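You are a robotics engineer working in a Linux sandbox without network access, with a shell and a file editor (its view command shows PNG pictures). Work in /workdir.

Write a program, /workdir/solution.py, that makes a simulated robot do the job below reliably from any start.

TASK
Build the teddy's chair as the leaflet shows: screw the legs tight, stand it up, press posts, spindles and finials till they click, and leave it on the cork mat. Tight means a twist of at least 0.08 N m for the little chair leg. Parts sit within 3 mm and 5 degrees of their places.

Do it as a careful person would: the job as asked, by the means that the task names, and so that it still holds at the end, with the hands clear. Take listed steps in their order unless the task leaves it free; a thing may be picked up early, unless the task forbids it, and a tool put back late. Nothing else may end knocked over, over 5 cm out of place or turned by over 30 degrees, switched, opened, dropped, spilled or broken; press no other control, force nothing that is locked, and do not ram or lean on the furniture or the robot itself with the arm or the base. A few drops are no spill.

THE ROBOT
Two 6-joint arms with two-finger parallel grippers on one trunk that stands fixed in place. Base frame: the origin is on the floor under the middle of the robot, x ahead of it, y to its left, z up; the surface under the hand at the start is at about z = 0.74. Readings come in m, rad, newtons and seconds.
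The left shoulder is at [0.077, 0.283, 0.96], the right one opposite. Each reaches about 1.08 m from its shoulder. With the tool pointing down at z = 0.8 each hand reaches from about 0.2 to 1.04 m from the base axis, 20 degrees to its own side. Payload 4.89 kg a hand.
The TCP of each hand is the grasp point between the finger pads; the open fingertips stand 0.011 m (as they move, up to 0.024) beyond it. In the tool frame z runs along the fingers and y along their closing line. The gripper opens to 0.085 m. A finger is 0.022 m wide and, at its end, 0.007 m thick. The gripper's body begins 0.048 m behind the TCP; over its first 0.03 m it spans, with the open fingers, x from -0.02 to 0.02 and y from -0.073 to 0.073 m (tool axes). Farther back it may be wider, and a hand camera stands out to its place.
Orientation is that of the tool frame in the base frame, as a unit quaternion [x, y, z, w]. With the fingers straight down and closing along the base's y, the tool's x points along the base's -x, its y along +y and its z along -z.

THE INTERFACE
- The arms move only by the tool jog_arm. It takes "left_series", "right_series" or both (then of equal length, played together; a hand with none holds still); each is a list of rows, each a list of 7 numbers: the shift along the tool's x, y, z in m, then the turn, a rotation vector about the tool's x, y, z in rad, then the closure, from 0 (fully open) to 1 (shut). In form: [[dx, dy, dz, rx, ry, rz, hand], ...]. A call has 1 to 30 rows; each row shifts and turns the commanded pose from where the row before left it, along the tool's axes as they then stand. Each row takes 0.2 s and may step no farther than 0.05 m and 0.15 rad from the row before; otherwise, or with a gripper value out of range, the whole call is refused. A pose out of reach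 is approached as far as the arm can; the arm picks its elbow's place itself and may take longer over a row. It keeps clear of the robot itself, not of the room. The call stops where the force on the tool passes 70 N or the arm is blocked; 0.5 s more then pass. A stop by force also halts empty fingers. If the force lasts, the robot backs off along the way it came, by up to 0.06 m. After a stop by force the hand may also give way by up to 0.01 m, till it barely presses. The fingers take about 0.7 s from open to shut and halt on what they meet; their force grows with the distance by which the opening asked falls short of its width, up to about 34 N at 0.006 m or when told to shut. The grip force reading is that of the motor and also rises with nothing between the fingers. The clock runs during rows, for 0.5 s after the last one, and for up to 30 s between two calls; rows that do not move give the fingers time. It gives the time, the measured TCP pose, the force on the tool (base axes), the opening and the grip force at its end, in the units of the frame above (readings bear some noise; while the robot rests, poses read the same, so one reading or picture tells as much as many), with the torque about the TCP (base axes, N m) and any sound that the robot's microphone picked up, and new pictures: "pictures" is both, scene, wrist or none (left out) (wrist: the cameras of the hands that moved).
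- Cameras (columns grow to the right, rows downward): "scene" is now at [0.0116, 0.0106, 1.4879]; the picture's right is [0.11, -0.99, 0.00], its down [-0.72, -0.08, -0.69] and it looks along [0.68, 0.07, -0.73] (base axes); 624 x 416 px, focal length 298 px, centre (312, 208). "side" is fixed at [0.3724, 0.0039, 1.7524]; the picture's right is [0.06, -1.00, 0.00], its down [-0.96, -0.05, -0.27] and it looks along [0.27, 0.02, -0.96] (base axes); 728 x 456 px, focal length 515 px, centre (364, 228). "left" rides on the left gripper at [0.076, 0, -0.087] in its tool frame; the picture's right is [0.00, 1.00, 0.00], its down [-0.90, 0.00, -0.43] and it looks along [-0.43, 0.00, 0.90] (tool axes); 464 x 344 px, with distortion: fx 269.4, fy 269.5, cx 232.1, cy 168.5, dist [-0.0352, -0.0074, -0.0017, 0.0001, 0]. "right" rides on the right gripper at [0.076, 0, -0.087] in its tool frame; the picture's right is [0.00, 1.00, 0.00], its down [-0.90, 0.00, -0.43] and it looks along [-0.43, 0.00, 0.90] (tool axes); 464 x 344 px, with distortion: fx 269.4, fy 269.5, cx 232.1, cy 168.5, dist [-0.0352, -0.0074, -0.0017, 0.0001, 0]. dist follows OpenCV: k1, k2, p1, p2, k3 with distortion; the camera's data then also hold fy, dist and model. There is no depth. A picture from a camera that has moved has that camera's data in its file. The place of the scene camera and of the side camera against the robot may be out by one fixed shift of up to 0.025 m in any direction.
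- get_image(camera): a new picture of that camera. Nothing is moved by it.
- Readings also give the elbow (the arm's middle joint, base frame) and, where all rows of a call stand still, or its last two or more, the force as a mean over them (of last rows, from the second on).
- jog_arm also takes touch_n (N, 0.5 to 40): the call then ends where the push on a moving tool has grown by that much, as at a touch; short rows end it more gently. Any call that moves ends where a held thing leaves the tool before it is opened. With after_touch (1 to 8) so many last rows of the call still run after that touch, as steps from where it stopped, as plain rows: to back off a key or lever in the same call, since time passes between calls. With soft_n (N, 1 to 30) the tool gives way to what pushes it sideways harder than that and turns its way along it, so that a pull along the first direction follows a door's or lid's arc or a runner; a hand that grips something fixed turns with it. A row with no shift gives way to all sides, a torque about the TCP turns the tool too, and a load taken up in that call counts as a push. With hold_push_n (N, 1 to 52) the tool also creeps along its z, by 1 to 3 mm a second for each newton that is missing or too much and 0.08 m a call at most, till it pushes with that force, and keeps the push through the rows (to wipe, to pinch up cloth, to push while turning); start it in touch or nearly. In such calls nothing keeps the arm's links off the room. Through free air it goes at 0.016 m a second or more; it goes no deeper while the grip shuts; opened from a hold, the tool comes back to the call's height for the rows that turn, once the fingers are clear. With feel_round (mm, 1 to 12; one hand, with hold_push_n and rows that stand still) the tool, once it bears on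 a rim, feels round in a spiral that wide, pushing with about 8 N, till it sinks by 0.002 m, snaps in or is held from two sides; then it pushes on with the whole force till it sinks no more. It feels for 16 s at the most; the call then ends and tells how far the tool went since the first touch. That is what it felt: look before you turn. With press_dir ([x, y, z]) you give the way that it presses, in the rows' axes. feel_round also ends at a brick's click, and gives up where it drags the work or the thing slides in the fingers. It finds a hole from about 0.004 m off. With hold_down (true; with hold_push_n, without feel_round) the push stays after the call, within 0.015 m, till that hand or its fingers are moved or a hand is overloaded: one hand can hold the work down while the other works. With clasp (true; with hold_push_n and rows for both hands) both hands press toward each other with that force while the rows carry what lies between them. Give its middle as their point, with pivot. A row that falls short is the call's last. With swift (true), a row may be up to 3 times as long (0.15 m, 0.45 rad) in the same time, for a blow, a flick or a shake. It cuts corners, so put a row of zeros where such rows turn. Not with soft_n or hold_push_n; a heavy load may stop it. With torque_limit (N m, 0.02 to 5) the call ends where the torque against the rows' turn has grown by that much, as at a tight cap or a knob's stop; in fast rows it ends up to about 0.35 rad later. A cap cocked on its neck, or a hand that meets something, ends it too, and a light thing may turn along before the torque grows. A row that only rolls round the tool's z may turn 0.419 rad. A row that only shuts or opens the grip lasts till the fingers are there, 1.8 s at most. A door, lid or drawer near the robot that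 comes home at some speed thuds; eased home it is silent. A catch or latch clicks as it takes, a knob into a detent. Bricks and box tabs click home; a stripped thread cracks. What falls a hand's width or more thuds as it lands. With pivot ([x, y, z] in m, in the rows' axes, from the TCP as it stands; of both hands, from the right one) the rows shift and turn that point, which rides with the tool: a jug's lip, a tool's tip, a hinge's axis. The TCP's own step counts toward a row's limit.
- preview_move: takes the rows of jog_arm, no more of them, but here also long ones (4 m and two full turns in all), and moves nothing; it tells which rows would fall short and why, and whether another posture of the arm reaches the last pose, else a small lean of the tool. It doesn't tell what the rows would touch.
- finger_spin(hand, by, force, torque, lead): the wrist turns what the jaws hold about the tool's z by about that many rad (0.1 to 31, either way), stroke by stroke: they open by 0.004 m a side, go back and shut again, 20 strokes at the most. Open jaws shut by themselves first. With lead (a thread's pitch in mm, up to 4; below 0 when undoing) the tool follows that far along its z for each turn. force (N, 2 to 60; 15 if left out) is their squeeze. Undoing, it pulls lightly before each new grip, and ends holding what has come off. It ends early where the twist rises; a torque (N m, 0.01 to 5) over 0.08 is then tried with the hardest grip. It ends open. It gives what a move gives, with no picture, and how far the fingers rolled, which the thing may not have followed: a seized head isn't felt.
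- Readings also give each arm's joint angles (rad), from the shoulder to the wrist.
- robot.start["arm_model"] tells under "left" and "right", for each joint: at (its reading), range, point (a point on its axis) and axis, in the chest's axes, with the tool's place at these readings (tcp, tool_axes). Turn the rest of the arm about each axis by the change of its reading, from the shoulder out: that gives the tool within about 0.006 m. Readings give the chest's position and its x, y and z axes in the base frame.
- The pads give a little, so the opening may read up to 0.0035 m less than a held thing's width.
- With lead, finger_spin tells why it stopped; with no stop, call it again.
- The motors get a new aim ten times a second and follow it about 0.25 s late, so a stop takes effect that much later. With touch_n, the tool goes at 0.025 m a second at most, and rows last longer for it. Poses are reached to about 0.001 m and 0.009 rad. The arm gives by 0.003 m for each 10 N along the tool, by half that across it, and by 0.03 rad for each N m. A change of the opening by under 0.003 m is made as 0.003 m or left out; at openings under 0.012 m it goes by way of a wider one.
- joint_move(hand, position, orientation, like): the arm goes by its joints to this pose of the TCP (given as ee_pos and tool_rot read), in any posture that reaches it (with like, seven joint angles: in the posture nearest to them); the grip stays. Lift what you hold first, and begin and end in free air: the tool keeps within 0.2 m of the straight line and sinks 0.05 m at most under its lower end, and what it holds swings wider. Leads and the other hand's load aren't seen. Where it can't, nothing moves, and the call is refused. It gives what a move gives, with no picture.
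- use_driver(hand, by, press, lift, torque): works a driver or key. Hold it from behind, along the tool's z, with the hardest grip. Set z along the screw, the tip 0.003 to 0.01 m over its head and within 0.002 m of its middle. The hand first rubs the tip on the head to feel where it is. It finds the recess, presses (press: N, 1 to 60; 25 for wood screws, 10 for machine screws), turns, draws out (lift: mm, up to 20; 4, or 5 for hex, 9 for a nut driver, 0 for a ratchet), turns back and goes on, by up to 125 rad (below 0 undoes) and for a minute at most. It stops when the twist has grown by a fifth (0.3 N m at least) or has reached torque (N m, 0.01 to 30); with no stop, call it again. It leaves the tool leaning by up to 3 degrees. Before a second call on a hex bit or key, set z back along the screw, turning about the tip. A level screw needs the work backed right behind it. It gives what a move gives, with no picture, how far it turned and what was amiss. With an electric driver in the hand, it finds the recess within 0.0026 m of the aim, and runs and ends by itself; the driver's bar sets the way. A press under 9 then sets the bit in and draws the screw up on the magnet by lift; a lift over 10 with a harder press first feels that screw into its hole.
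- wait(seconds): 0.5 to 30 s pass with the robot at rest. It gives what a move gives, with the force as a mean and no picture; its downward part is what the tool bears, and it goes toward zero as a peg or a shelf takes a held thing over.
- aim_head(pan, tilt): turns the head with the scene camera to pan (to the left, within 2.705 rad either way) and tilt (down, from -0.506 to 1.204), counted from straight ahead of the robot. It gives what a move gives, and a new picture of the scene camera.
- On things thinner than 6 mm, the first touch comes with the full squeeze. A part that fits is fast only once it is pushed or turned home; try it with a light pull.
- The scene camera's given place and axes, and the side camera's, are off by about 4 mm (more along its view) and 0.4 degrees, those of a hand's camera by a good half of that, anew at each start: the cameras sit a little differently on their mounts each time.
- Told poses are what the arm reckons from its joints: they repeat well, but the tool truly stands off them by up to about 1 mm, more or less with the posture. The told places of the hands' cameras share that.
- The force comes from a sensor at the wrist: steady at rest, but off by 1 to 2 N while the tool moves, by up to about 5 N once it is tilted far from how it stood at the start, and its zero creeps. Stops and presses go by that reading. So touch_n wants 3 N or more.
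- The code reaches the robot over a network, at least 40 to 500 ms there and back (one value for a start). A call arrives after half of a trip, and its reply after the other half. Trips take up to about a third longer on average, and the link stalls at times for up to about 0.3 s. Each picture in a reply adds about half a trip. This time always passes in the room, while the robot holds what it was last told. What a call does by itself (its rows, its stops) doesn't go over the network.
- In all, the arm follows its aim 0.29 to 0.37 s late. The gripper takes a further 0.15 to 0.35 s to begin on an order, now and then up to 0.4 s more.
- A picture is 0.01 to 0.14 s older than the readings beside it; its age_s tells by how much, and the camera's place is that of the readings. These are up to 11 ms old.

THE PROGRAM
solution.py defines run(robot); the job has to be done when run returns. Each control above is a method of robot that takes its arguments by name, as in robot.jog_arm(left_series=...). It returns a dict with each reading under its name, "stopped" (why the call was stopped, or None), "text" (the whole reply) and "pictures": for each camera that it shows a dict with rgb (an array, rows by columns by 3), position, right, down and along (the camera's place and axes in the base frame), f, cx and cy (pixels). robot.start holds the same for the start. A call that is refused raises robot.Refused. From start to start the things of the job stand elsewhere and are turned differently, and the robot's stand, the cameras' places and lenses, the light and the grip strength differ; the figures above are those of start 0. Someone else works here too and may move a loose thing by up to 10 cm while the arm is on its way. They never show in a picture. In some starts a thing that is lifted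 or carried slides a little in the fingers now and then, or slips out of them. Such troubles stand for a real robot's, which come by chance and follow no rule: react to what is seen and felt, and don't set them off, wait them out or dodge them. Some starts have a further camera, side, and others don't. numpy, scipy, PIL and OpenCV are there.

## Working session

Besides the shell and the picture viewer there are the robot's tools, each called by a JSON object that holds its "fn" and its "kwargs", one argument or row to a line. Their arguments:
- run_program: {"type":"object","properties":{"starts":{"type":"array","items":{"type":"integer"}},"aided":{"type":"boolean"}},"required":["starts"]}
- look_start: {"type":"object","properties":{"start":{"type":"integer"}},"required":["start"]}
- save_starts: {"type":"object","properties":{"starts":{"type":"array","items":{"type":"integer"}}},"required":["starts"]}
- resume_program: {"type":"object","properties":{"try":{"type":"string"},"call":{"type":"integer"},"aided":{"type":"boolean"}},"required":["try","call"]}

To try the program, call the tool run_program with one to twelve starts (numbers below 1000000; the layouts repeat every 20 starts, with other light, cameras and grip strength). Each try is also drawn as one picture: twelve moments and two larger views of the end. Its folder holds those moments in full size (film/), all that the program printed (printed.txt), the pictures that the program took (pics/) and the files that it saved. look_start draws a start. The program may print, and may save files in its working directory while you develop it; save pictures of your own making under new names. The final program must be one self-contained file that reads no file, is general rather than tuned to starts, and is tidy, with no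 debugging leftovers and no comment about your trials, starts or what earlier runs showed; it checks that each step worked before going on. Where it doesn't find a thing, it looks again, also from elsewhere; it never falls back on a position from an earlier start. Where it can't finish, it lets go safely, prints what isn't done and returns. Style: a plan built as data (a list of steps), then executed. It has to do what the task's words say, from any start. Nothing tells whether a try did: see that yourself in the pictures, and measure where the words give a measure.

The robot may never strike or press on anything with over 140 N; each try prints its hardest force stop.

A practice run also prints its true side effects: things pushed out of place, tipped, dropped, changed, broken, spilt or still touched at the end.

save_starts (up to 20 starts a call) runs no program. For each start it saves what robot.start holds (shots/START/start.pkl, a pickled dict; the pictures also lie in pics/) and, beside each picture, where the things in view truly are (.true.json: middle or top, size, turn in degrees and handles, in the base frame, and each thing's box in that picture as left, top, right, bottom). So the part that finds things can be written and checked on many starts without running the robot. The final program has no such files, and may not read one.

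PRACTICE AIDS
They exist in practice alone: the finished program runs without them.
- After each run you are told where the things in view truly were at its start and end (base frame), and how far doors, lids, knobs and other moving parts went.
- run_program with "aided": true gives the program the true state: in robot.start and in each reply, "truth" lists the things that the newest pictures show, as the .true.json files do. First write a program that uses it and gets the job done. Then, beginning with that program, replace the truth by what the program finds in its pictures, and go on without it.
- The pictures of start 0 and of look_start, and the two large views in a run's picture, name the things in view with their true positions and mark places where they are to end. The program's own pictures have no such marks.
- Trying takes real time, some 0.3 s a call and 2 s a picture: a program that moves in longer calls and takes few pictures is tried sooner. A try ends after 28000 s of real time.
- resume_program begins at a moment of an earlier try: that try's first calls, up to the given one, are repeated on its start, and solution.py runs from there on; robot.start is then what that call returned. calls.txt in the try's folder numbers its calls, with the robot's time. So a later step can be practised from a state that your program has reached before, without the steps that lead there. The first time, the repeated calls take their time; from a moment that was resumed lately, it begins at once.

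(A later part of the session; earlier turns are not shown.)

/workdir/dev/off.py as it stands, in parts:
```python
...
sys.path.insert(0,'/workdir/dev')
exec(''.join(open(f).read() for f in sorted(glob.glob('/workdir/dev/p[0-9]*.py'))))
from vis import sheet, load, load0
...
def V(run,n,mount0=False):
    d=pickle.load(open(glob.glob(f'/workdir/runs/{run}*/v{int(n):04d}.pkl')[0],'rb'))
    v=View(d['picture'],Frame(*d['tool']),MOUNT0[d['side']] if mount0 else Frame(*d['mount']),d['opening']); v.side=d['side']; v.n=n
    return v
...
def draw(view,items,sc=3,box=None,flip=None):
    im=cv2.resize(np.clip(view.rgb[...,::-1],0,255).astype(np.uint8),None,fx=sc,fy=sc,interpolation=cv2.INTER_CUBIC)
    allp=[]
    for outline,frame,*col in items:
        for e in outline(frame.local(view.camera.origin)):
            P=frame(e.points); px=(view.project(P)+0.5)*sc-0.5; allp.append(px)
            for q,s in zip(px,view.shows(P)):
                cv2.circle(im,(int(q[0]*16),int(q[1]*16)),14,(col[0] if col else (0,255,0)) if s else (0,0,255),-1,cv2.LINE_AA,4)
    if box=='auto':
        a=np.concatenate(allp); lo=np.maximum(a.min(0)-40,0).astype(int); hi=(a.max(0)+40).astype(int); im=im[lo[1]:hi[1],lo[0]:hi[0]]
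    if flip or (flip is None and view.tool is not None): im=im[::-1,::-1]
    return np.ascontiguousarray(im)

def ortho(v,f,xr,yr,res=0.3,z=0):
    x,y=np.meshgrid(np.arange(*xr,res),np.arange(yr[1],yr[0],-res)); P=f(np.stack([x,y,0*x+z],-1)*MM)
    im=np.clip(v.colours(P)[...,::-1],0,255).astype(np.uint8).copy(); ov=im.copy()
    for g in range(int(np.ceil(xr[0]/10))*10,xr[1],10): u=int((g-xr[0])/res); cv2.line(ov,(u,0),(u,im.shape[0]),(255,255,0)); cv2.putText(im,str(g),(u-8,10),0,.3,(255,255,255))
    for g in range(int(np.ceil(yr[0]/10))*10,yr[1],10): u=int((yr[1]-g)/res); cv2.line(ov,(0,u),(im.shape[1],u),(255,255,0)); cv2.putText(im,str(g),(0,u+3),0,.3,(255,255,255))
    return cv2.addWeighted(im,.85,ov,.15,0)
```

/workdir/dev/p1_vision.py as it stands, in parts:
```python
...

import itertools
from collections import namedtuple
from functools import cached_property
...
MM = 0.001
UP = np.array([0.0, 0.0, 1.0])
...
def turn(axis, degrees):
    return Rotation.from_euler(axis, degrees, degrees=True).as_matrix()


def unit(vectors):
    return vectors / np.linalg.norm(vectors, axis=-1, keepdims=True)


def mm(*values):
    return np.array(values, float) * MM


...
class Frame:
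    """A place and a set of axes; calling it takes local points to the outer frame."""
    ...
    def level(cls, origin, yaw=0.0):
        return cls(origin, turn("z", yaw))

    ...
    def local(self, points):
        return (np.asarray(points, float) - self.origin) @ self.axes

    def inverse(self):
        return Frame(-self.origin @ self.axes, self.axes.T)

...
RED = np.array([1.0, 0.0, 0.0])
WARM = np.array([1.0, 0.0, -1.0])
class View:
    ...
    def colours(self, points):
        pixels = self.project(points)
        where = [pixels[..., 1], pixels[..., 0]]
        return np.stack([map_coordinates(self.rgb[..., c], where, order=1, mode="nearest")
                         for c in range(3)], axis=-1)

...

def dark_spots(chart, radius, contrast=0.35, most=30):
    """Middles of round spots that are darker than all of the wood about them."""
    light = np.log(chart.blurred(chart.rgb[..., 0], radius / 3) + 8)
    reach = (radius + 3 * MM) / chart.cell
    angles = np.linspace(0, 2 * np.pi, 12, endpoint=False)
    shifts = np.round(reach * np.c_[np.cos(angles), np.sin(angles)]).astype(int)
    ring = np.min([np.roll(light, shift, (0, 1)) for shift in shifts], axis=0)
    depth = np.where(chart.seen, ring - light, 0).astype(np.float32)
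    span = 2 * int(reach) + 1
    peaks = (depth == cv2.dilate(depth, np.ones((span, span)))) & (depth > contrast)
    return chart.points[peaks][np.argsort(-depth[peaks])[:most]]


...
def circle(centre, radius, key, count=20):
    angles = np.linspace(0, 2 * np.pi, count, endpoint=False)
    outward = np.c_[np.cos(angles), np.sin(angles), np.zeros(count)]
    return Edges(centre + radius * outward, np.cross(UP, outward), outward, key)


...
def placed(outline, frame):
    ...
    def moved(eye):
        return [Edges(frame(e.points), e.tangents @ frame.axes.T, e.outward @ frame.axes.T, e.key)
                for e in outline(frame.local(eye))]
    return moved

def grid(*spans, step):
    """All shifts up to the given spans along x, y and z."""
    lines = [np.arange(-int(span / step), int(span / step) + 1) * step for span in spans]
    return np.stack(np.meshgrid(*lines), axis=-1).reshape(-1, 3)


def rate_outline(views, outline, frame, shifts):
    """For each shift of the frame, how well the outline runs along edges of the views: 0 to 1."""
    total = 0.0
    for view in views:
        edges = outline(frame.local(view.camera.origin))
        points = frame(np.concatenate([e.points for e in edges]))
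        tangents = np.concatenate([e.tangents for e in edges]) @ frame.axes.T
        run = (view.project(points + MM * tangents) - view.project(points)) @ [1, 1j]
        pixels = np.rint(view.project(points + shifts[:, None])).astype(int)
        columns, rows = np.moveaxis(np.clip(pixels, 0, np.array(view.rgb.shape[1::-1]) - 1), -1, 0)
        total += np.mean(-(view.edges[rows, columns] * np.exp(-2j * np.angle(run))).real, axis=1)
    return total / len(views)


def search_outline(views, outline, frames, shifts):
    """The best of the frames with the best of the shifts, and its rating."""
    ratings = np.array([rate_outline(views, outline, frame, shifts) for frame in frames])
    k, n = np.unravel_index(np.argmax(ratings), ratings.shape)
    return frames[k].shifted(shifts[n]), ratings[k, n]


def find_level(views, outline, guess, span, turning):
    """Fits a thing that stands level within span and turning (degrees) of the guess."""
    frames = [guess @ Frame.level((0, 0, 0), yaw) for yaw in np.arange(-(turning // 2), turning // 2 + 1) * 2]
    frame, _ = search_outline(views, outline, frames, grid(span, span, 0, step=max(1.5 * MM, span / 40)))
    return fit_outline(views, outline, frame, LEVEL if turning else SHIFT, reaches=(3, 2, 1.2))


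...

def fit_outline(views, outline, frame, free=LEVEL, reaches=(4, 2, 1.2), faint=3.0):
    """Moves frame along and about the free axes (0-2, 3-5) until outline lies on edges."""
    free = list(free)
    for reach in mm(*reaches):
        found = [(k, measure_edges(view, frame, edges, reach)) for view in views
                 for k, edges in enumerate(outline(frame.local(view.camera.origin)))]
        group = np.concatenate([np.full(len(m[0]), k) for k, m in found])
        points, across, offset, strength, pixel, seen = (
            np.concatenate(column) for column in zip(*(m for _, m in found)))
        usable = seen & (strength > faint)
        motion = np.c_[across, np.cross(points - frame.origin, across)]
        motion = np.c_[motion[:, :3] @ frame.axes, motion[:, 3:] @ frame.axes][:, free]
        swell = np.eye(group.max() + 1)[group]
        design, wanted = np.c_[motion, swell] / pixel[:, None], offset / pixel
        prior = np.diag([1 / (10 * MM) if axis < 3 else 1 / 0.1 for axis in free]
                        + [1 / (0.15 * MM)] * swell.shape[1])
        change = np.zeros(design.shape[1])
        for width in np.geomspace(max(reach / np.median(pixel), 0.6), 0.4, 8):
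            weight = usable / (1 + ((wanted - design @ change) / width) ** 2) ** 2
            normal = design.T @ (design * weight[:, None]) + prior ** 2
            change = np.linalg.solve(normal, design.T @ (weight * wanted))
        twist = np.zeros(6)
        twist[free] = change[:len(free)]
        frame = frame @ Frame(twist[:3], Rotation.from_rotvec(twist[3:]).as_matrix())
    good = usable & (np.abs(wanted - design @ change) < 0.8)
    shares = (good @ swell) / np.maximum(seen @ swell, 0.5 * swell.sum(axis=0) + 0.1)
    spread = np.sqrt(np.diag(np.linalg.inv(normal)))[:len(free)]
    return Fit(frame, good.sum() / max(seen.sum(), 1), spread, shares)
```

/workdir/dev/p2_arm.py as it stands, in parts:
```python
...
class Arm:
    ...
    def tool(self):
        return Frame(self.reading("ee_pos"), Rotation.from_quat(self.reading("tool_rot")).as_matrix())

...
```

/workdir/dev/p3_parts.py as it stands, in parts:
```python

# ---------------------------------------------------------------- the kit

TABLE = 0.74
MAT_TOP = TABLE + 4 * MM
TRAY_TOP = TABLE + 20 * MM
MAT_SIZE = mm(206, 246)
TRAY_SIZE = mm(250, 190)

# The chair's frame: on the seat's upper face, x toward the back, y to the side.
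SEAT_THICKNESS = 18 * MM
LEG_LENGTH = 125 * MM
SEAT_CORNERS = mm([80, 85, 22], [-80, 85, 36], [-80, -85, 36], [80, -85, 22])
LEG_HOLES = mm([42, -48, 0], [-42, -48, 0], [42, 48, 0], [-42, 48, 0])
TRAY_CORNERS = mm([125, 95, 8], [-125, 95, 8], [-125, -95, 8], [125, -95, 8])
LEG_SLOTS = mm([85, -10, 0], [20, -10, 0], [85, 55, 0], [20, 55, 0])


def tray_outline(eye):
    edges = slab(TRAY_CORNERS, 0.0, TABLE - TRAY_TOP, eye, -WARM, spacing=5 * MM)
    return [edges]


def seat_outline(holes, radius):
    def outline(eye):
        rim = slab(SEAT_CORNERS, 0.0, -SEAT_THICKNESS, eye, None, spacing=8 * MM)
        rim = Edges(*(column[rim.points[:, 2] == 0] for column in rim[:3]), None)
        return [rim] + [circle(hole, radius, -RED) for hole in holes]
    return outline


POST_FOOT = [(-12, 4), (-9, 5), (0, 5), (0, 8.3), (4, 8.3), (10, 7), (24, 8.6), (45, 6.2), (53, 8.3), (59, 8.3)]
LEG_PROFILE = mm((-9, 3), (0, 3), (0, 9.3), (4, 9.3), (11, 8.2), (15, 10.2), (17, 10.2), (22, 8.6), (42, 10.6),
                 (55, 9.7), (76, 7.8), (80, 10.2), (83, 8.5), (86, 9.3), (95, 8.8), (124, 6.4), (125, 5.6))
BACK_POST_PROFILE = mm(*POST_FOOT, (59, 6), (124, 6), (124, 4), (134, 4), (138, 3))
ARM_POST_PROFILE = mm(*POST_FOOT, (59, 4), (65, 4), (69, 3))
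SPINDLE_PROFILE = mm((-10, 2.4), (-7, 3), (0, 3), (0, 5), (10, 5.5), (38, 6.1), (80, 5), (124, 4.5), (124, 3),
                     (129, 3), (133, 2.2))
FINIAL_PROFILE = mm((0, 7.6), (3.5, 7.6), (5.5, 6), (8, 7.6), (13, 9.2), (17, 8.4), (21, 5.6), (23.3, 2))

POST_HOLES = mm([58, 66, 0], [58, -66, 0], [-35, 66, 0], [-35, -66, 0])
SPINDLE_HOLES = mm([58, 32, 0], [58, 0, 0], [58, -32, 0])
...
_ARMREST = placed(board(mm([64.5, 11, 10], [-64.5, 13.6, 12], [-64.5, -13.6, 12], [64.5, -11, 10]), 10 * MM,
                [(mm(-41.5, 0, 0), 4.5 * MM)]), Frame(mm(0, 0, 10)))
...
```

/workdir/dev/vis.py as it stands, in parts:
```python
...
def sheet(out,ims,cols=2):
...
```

View /workdir/tmp/a.png

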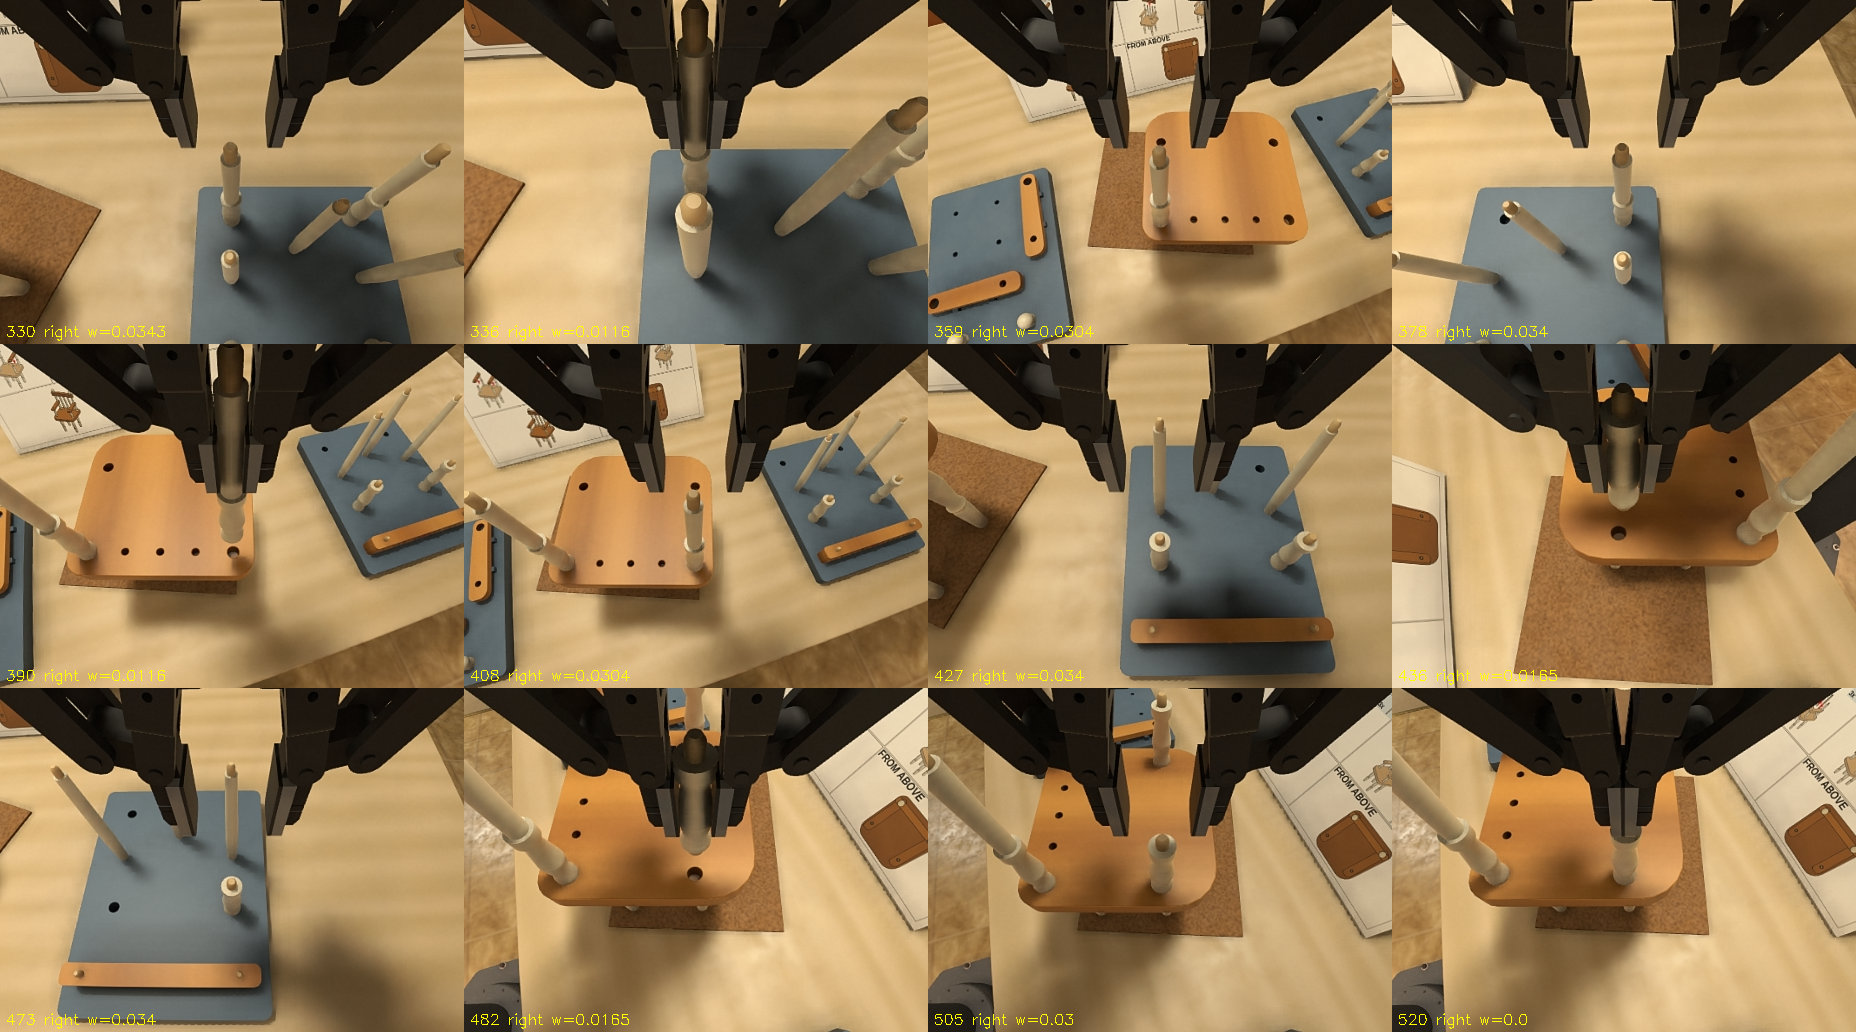

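```bash
cd /workdir && grep toptouch runs/013_start0/printed.txt | cut -c1-70; cat > tmp/t.py <<'EOF'
exec(open('/workdir/dev/off.py').read())
def side(v,base,zr,w=13,res=0.1):
    d=unit((v.camera.origin-base)*[1,1,0]); a=np.cross(UP,d)
    y,z=np.meshgrid(np.arange(-w,w,res),np.arange(zr[1],zr[0],-res))
    P=base+(y[...,None]*a+z[...,None]*UP)*MM
    im=np.clip(v.colours(P)[...,::-1]*1.3,0,255).astype(np.uint8).copy()
    for g in range(zr[0],zr[1],5): u=int((zr[1]-g)/res); cv2.line(im,(0,u),(12,u),(255,255,0)); cv2.line(im,(126,u),(134,u),(255,255,0)); cv2.putText(im,str(g),(14,u+3),0,.35,(255,255,0))
    el=np.degrees(np.arctan2(v.camera.origin[2]-base[2]-zr[1]*MM+.01,np.linalg.norm((v.camera.origin-base)[:2])))
    cv2.putText(im,f"{v.n} el{el:.0f}",(60,12),0,.4,(255,255,255))
    return im
T=Frame.level(mm(669.8,-255.46,760),-0.08)
ims=[]
for n,s in ((330,(90,60)),(330,(90,-60)),(336,(90,60)),(378,(90,-60)),(387,(90,-60))):
    ims.append(side(V('013',n),T(mm(*s,0)),(105,150)))
S=Frame.level(mm(674,70.5,887),162.67)
for n,h in ((548,1),(530,1)): ims.append(side(V('014',n),S(POST_HOLES[h]),(105,150)))
for n,s in ((427,(33,60)),(427,(33,-60)),(473,(33,60)),(473,(33,-60)),(336,(33,60)),(378,(60,0))):
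    ims.append(side(V('013',n),T(mm(*s,0)),(105,150)))
ims.append(side(V('014',548),S(POST_HOLES[1]),(40,85)))
for n,h in ((548,3),(530,3),(535,3)): ims.append(side(V('014',n),S(POST_HOLES[h]),(40,85)))
for n,s in ((427,(-90,66)),(427,(-90,-66)),(473,(-90,66)),(433,(-90,-66))):
    ims.append(side(V('013',n),T(mm(*s,0)),(5,50)))
sheet('tmp/a.png',ims,7)
EOF
python3 tmp/t.py
```

```text
#362 t=577.5 toptouch [ 0.3   0.12 25.4 ] [0.3 0.1 1.7] [-0.1   0.01  
#411 t=651.0 toptouch [ 0.42  0.31 25.5 ] [ 0.  -0.4  1.1] [-0.09  0.0
#457 t=722.8 toptouch [ 0.1   0.16 24.9 ] [ 0.3 -0.3  0.6] [-0.09  0.0
#508 t=799.3 toptouch [-0.11  0.35 24.9 ] [ 0.1 -0.7  0.6] [-0.1   0.0
```

View /workdir/tmp/a.png

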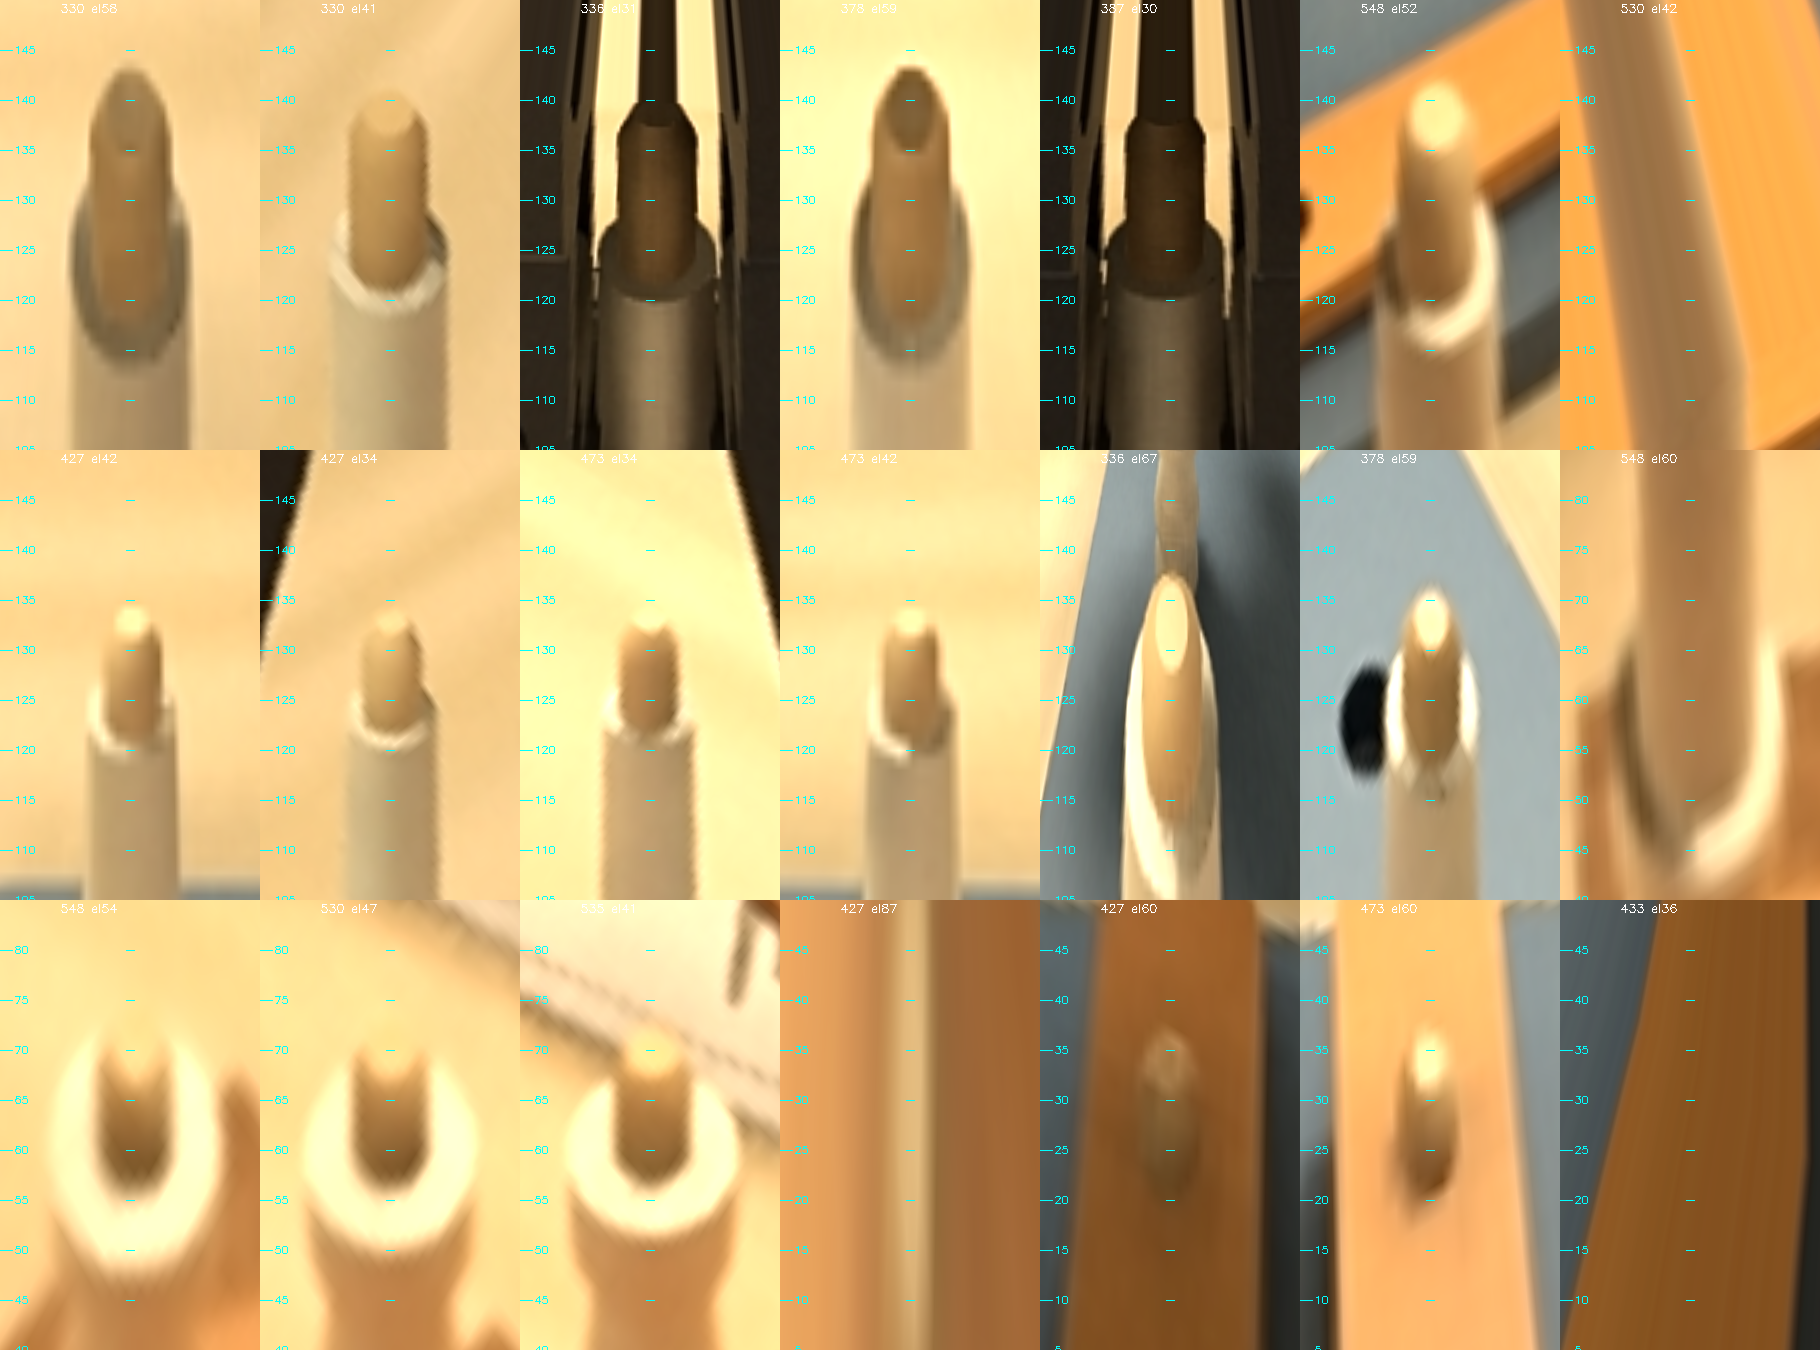

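```bash
cd /workdir && python3 - <<'EOF'
p='/workdir/dev/p3_parts.py'; s=open(p).read()
a=s.index("POST_FOOT ="); b=s.index("FINIAL_PROFILE")
s=s[:a]+'''POST_FOOT = [(-12, 3.2), (-8.5, 5), (0, 5), (0, 8.3), (4, 8.3), (10, 7), (24, 8.6), (45, 6.2), (54, 8.5), (60, 8.5)]
LEG_PROFILE = mm((-9, 3), (0, 3), (0, 9.3), (4, 9.3), (11, 8.2), (15, 10.2), (17, 10.2), (22, 8.6), (42, 10.6),
                 (55, 9.7), (76, 7.8), (80, 10.2), (83, 8.5), (86, 9.3), (95, 8.8), (124, 6.4), (125, 5.6))
BACK_POST_PROFILE = mm(*POST_FOOT, (60, 6), (125, 6), (125, 4), (136.5, 4), (140, 2.5))
ARM_POST_PROFILE = mm(*POST_FOOT, (60, 4), (66.5, 4), (70, 2.5))
SPINDLE_PROFILE = mm((-12, 1.8), (-9, 3), (0, 3), (0, 5), (10, 5.5), (38, 6.1), (80, 5), (125, 4.5), (125, 3),
                     (131, 3), (134, 1.8))
'''+s[b:]
open(p,'w').write(s)
EOF
cat > tmp/t.py <<'EOF'
exec(open('/workdir/dev/off.py').read())
T=Frame.level(mm(684.3,388.2,760),0.06); A=T@Frame.level(mm(45,-68,8),0)
vs=[V('014',n) for n in (524,528,556)]+[V('016',n) for n in (524,528)]
for name,c,r in (("small",mm(-41.5,0,10),4.5),("big",mm(51.5,0,10),6.5)):
    f=fit_outline(vs,lambda eye:[circle(c,r*MM,-RED)],A,(0,1,2),reaches=(2,1.5,1,1)); print(name,A.local(f.frame(c))/MM,f.share,f.spread/MM)
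f=fit_outline(vs,lambda eye:_ARMREST(eye)[:1],A,(0,1,2),reaches=(2,1.5,1,1)); print("rim",A.local(f.frame.origin)/MM,f.share,f.spread/MM)
# holes of the tray as reference for z
for c in (mm(20,-10,0),mm(20,55,0),mm(85,-10,0)):
    f=fit_outline(vs,lambda eye:[circle(c,3.5*MM,-RED)],T,(0,1,2),reaches=(2,1.5,1,1)); print("trayhole",T.local(f.frame(c))/MM,f.share,f.spread/MM)
ims=[]
for v in (vs[0],vs[1]):
    y=13
    x,z=np.meshgrid(np.arange(70,-70,-.12),np.arange(25,-12,-.12)); P=A(np.stack([x,12.3-x*0.02+0*z,z],-1)*MM)
    im=np.clip(v.colours(P)[...,::-1]*1.5,0,255).astype(np.uint8).copy()
    for g in range(-10,25,5): u=int((25-g)/.12); [cv2.line(im,(k,u),(k+10,u),(255,255,0)) for k in range(0,1200,83)]; cv2.putText(im,str(g),(14,u+3),0,.35,(255,255,0))
    ims.append(im)
o=ortho(vs[2],A,(-70,70),(-20,20),.12,10); ims.append(o[:308]); 
sheet('tmp/a.png',ims,1)
EOF
python3 tmp/t.py
```

```text
small [-44.36  -0.11   4.75] 1.0 [4.22 0.3  6.82]
big [51.91 -0.07 12.57] 1.0 [0.7  0.23 5.3 ]
rim [ 0.09  0.09 -0.71] 0.9387755102040817 [0.25 0.14 0.48]
trayhole [ 20.16 -10.07  -0.41] 1.0 [0.18 0.2  0.35]
trayhole [20.2  55.06 -0.45] 1.0 [0.17 0.14 0.36]
trayhole [85.26 -9.94 -0.32] 0.98 [0.23 0.2  0.29]
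```

View /workdir/tmp/a.png

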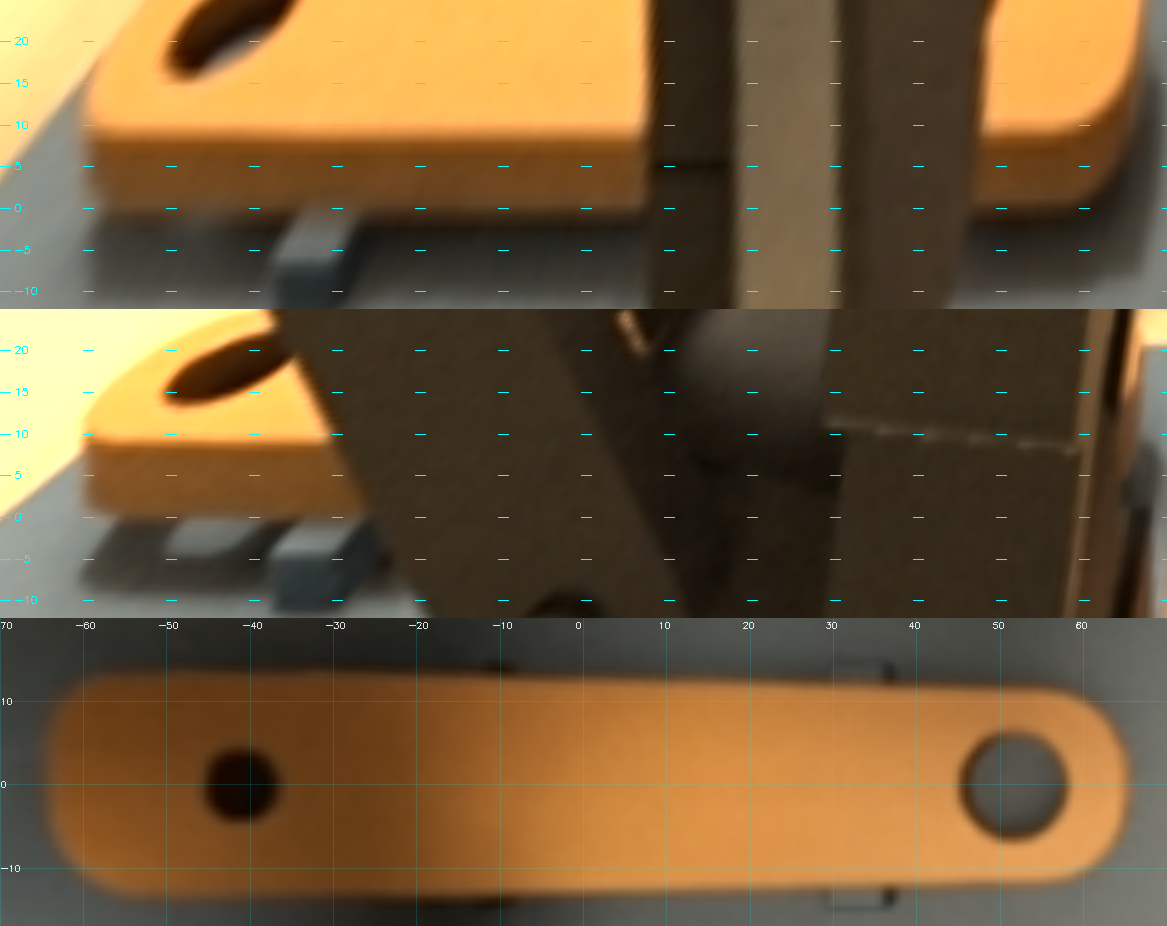

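```bash
cd /workdir && mkdir -p dev/old && cp dev/p[0-9]*.py dev/off.py dev/devtools.py dev/old/ && python3 - <<'EOF'
p='/workdir/dev/p1_vision.py'; s=open(p).read()
a=s.index("def dark_spots"); b=s.index("def grid(")
s=s[:a]+'''# ---------------------------------------------------------------- shapes

# Points on an outline. The key is the colour mix that drops on the outer side; without a key
# any change of colour counts.
Edges = namedtuple("Edges", "points tangents outward key")


def only(edges, keep):
    return Edges(*(column[keep] for column in edges[:3]), edges.key)


class Board:
    """A flat piece. Corners are x, y, radius, anticlockwise; holes and bores are x, y, radius.

    Holes show as dark spots, while the room is seen through bores.
    """

    def __init__(self, corners, bottom, top, holes=(), bores=(), key=None, spacing=4 * MM):
        self.corners, self.bottom, self.top = corners, bottom, top
        self.holes, self.bores, self.key = holes, bores, key
        middles = corners[:, :2] - np.sign(corners[:, :2]) * corners[:, 2:]
        rim = []
        for k, radius in enumerate(corners[:, 2]):
            start = np.arctan2(*np.sign(corners[k, 1::-1])) - np.pi / 4
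            for angle in np.arange(start, start + np.pi / 2, spacing / radius):
                normal = np.array([np.cos(angle), np.sin(angle)])
                rim.append([*middles[k] + radius * normal, top, *normal, 0])
            normal = np.array([-np.sin(start), np.cos(start)])
            first, last = (middles[n % 4] + corners[n % 4, 2] * normal for n in (k, k + 1))
            for share in np.arange(0, 1, spacing / np.linalg.norm(last - first)):
                rim.append([*first + share * (last - first), top, *normal, 0])
        self.rim, self.normals = np.split(np.array(rim), 2, axis=1)

    @staticmethod
    def ring(x, y, radius, z, key):
        angles = np.linspace(0, 2 * np.pi, int(6 * radius / MM), endpoint=False)
        radial = np.c_[np.cos(angles), np.sin(angles), np.zeros(len(angles))]
        return Edges([x, y, z] + radius * radial, np.cross(UP, radial), -radial, key)

    def edges(self, eye):
        points = self.rim.copy()
        points[np.sum((eye - points) * self.normals, axis=1) > 0, 2] = self.bottom
        found = [Edges(points, np.cross(UP, self.normals), self.normals, self.key)]
        found += [self.ring(*hole, self.top, RED) for hole in self.holes]
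        for bore in self.bores:
            upper, lower = (self.ring(*bore, z, None) for z in (self.top, self.bottom))
            found.append(only(upper, np.sum((eye - upper.points) * upper.outward, axis=1) < 0))
            found.append(lower)
        return found

    def holds(self, points, margin):
        x, y, z = np.moveaxis(points, -1, 0)
        length, width, radius = np.abs(self.corners).mean(axis=0)
        corner = np.hypot(*(np.maximum(np.abs(v) - half + radius, 0) for v, half in ((x, length), (y, width))))
        inside = (corner < radius + margin) & (z > self.bottom - margin) & (z < self.top + margin)
        for across, along, bore in self.bores:
            inside &= np.hypot(x - across, y - along) > bore - margin
        return inside


class Lathe:
    """A turned piece. The profile lists height and radius from the bottom up."""

    def __init__(self, profile, spacing=2.5 * MM):
        self.heights, self.radii = np.transpose(profile)
        self.bottom, self.top, self.spacing = self.heights[0], self.heights[-1], spacing
        path = np.array([[self.bottom, 0], *profile, [self.top, 0]])
        along = np.r_[0, np.cumsum(np.linalg.norm(np.diff(path, axis=0), axis=1))]
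        fine = np.arange(0, along[-1], 0.02 * MM)
        z, r = (gaussian_filter1d(np.interp(fine, along, column), 20) for column in path.T)
        lean = np.arctan2(-np.gradient(r), np.gradient(z))
        effort = (0.7 * fine + 30 * MM * np.r_[0, np.cumsum(np.abs(np.diff(lean)))]) / spacing
        picks = np.searchsorted(effort, np.arange(1, effort[-1] - 1))
        self.path = z[picks], r[picks], lean[picks]

    def edges(self, eye):
        z, r, lean = self.path
        cosine = (r + np.tan(lean) * (z - eye[2])) / np.hypot(*eye[:2])
        k = np.tile(np.flatnonzero(np.abs(cosine) < 1), 2)
        angle = np.arctan2(eye[1], eye[0]) + np.arccos(cosine[k]) * np.repeat([1, -1], len(k) // 2)
        radial = np.c_[np.cos(angle), np.sin(angle), np.zeros(len(k))]
        points = r[k, None] * radial + z[k, None] * UP
        outward = np.cos(lean[k, None]) * radial + np.sin(lean[k, None]) * UP
        spread = np.unique(np.round(points / self.spacing), axis=0, return_index=True)[1]
        return [only(Edges(points, np.cross(outward, unit(points - eye)), outward, None), spread)]

    def holds(self, points, margin):
        radius = np.interp(points[..., 2], self.heights, self.radii + margin, 0, 0)
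        return np.hypot(points[..., 0], points[..., 1]) < radius


class Model:
    """Shapes at their frames, and further ones that are not looked for but hide what lies behind."""

    SIGHT = np.r_[mm(*np.arange(-14, 14, 0.7)), mm(*np.arange(14, 240, 3))]

    def __init__(self, members, blinds=()):
        self.members, self.blinds = list(members), list(blinds)

    def outline(self, eye):
        """The Edges that are seen from eye."""
        found = []
        for own, (shape, frame) in enumerate(self.members):
            for edges in shape.edges(frame.local(eye)):
                edges = Edges(frame(edges.points), edges.tangents @ frame.axes.T,
                              edges.outward @ frame.axes.T, edges.key)
                found.append(only(edges, ~self.hidden(edges, eye, own)))
        return found

    def hidden(self, edges, eye, own):
        starts, rays = edges.points + 0.4 * MM * edges.outward, unit(eye - edges.points)
        hidden = np.zeros(len(starts), bool)
        for k, (shape, frame) in enumerate(self.members + self.blinds):
            behind = k == own and isinstance(shape, Lathe)
            sight = self.SIGHT if behind else self.SIGHT[self.SIGHT > 0]
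            lines = frame.local(starts)[:, None] + sight[:, None] * (rays @ frame.axes)[:, None]
            hidden |= shape.holds(lines, 0.0 if k == own else 0.6 * MM).any(axis=1)
        return hidden


# ---------------------------------------------------------------- finding shapes in pictures

Fit = namedtuple("Fit", "frame share shares")
SHIFT = (0, 1)
LEVEL = (0, 1, 5)


'''+s[b:]
s=s.replace("def rate_outline(views, outline, frame, shifts):","def rate_outline(views, model, frame, shifts):").replace("edges = outline(frame.local(view.camera.origin))","edges = model.outline(frame.local(view.camera.origin))")
s=s.replace("def search_outline(views, outline, frames, shifts):","def search_outline(views, model, frames, shifts):").replace("rate_outline(views, outline, frame, shifts) for","rate_outline(views, model, frame, shifts) for")
s=s.replace("def find_level(views, outline, guess","def find_level(views, model, guess").replace("search_outline(views, outline, frames, grid","search_outline(views, model, frames, grid").replace("return fit_outline(views, outline, frame, LEVEL if","return fit_outline(views, model, frame, LEVEL if")
s=s.replace("def fit_outline(views, outline, frame,","def fit_outline(views, model, frame,").replace("enumerate(outline(frame.local","enumerate(model.outline(frame.local").replace("until outline lies on edges","until the model lies on edges")
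s=s.replace("swell = np.eye(group.max() + 1)[group]","swell = np.eye(found[-1][0] + 1)[group]")
s=s.replace("""    spread = np.sqrt(np.diag(np.linalg.inv(normal)))[:len(free)]
    return Fit(frame, good.sum() / max(seen.sum(), 1), spread, shares)""","""    return Fit(frame, good.sum() / max(seen.sum(), 0.3 * len(seen), 1), shares)""")
s=s.replace("import itertools\n","")
open(p,'w').write(s)
open('/workdir/dev/p3_parts.py','w').write('''

# ---------------------------------------------------------------- the kit

TABLE = 0.74
MAT_TOP = TABLE + 4 * MM
TRAY_TOP = TABLE + 20 * MM
MAT_SIZE = mm(206, 246)
TRAY_SIZE = mm(250, 190)


def rectangle(size, radius):
    return np.array([[x * size[0] / 2, y * size[1] / 2, radius] for x, y in ((1, 1), (-1, 1), (-1, -1), (1, -1))])


MAT = Board(rectangle(MAT_SIZE, MM), TABLE - MAT_TOP, 0.0, spacing=6 * MM)
TRAY = Board(rectangle(TRAY_SIZE, 8 * MM), TABLE - TRAY_TOP, 0.0, key=-WARM, spacing=5 * MM)

# The seat's frame lies on whichever face is up, with x toward the chair's back.
SEAT_THICKNESS = 18 * MM
SEAT_CORNERS = mm([80, 85, 22], [-80, 85, 36], [-80, -85, 36], [80, -85, 22])
LEG_HOLES = mm([-42, 48, 3], [42, -48, 3], [-42, -48, 3], [42, 48, 3])
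BACK_HOLES = mm([58, -66, 5.5], [58, 66, 5.5])
FRONT_HOLES = mm([-35, -66, 5.5], [-35, 66, 5.5])
SPINDLE_HOLES = mm([58, -32, 3.5], [58, 0, 3.5], [58, 32, 3.5])
SEAT_UNDERSIDE = Board(SEAT_CORNERS, -SEAT_THICKNESS, 0.0, LEG_HOLES, spacing=6 * MM)
SEAT_FACE = Board(SEAT_CORNERS, -SEAT_THICKNESS, 0.0, [*BACK_HOLES, *FRONT_HOLES, *SPINDLE_HOLES], spacing=6 * MM)

POST_FOOT = [(-12, 3.2), (-8.5, 5), (0, 5), (0, 8.3), (4, 8.3), (10, 7), (24, 8.6), (45, 6.2), (54, 8.5), (60, 8.5)]
POST_HEAD = [(110, 6), (125, 6), (125, 4), (136.5, 4), (140, 2.5)]
ARMREST_HEIGHT, RAIL_HEIGHT, RAIL_THICKNESS = mm(60, 125, 26)
BIG_HOLE = mm(51.5, 0, 0)

LEG_SHAPE = Lathe(mm((-9, 3), (0, 3), (0, 9.3), (4, 9.3), (11, 8.2), (15, 10.2), (17, 10.2), (22, 8.6), (42, 10.6),
                     (55, 9.7), (76, 7.8), (80, 10.2), (83, 8.5), (86, 9.3), (95, 8.8), (124, 6.4), (125, 5.6)))
BACK_POST_SHAPE = Lathe(mm(*POST_FOOT, (60, 6), *POST_HEAD))
POST_HEAD_SHAPE = Lathe(mm(*POST_HEAD), spacing=0.5 * MM)
ARM_POST_SHAPE = Lathe(mm(*POST_FOOT, (60, 4), (66.5, 4), (70, 2.5)), spacing=2 * MM)
SPINDLE_SHAPE = Lathe(mm((-12, 1.8), (-9, 3), (0, 3), (0, 5), (10, 5.5), (38, 6.1), (80, 5), (125, 4.5), (125, 3),
                         (131, 3), (134, 1.8)))
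FINIAL_SHAPE = Lathe(mm((0, 7.6), (3.5, 7.6), (5.5, 6), (8, 7.6), (13, 9.2), (17, 8.4), (21, 5.6), (23.3, 2)), MM)
ARMREST_SHAPE = Board(mm([64.5, 11.2, 10], [-64.5, 13.7, 12], [-64.5, -13.7, 12], [64.5, -11.2, 10]), 0.0, 10 * MM,
                      holes=mm([-41.5, 0, 4.5]), bores=mm([51.5, 0, 6.5]), spacing=3 * MM)
RAIL_SHAPE = Board(rectangle(mm(168, 18), 6 * MM), 0.0, RAIL_THICKNESS, spacing=3 * MM)
''')
p='/workdir/dev/off.py'; s=open(p).read()
s=s.replace("for outline,frame,*col in items:","for model,frame,*col in items:").replace("for e in outline(frame.local","for e in model.outline(frame.local").replace("'/workdir/dev/p[0-9]*.py'","'/workdir/dev/p[1-3]*.py'")
s+='''
def M(shape,*blinds): return Model([(shape,Frame())],blinds)
def at(h): return Frame([h[0],h[1],0])
'''
open(p,'w').write(s)
EOF
cat > tmp/t.py <<'EOF'
exec(open('/workdir/dev/off.py').read())
S=Frame.level(mm(674.1,69.9,887),162.9)
posts=[(BACK_POST_SHAPE,at(h)) for h in BACK_HOLES]+[(ARM_POST_SHAPE,at(h)) for h in FRONT_HOLES]
ims=[]
for run,n in (('014',530),('016',530),('016',539),('013',505)):
    v=V(run,n); held=Frame(mm(0,0,19.3),turn("x",180))
    bl=[(ARMREST_SHAPE,S.inverse()@v.tool@held)] if run!='013' else []
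    for name,m in (("seat",Model([(SEAT_FACE,Frame())],posts+bl)),("all",Model([(SEAT_FACE,Frame())]+posts,bl))):
        t=time.time(); f=find_level([v],m,S,6*MM,4); print(run,n,name,f,round(time.time()-t,2))
    ims.append(draw(v,[(m,f.frame)],2))
    if bl:
        g=fit_outline([v],M(ARMREST_SHAPE),v.tool@held,(0,1,4,5),reaches=(3,1.5,1)); print("   held",v.tool.local(g.frame(BIG_HOLE))/MM,g.shares)
        post=f.frame@at(BACK_HOLES[1]); m=M(POST_HEAD_SHAPE,(ARMREST_SHAPE,post.inverse()@g.frame))
        p=fit_outline([v],m,post,SHIFT,reaches=(1.5,1,.8)); print('   peg',post.local(p.frame.origin)/MM,p.share,'hole-peg',p.frame.local(g.frame(BIG_HOLE))/MM)
        ims[-1]=draw(v,[(Model([(SEAT_FACE,Frame())]+posts,bl),f.frame),(M(ARMREST_SHAPE),g.frame,(255,255,0)),(m,p.frame,(255,0,255))],2)
sheet('tmp/a.png',ims,2)
EOF
python3 tmp/t.py
```

```text
014 530 seat Fit(frame=[674.1  70.6 887. ] mm, yaw 162.77, tilt 0.00, share=np.float64(0.8934426229508197), shares=array([0.78, 0.  , 0.  , 0.  , 0.  , 1.  , 1.  , 1.  ])) 0.24
014 530 all Fit(frame=[674.2  70.5 887. ] mm, yaw 162.75, tilt 0.00, share=np.float64(0.8060200668896321), shares=array([0.78, 0.  , 0.  , 0.  , 0.  , 1.  , 1.  , 1.  , 0.68, 0.56, 0.83, 0.  ])) 0.22
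   held [49.45 -0.1  18.76] [0.81 1.   0.88 0.95]
   peg [-1.05  0.75  0.  ] 0.36363636363636365 hole-peg [ -2.22   0.89 158.18]
016 530 seat Fit(frame=[674.1  70.2 887. ] mm, yaw 162.70, tilt 0.00, share=np.float64(0.8916666666666667), shares=array([0.77, 0.  , 0.  , 0.  , 0.  , 1.  , 1.  , 1.  ])) 0.2
016 530 all Fit(frame=[674.1  70.2 887. ] mm, yaw 162.70, tilt 0.00, share=np.float64(0.815068493150685), shares=array([0.79, 0.  , 0.  , 0.  , 0.  , 1.  , 1.  , 1.  , 0.72, 0.75, 0.79, 0.  ])) 0.23
   held [50.74  0.16 19.69] [0.65 1.   0.56 1.  ]
   peg [ 0.27 -0.2   0.  ] 1.0 hole-peg [  0.64   0.83 159.35]
016 539 seat Fit(frame=[674.   70.2 887. ] mm, yaw 162.57, tilt 0.00, share=np.float64(0.8487394957983193), shares=array([0.68, 0.  , 0.  , 0.  , 0.  , 1.  , 1.  , 1.  ])) 0.23
016 539 all Fit(frame=[674.1  70.3 887. ] mm, yaw 162.69, tilt 0.00, share=np.float64(0.8566433566433567), shares=array([0.82, 0.  , 0.  , 0.  , 0.  , 1.  , 1.  , 1.  , 0.79, 0.58, 0.87, 0.  ])) 0.2
   held [50.67  0.12 19.64] [0.71 1.   0.31 1.  ]
   peg [ 0.27 -0.23  0.  ] 1.0 hole-peg [ -0.48   0.06 142.04]
013 505 seat Fit(frame=[673.   69.2 887. ] mm, yaw 162.41, tilt 0.00, share=np.float64(0.9242424242424242), shares=array([0.89, 0.  , 0.  , 0.  , 0.  , 0.  , 0.  , 1.  ])) 0.17
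013 505 all Fit(frame=[672.9  69.2 887. ] mm, yaw 162.32, tilt 0.00, share=np.float64(0.8247422680412371), shares=array([0.89, 0.  , 0.  , 0.  , 0.  , 0.  , 0.  , 1.  , 0.  , 0.82, 0.8 , 0.74])) 0.19
```

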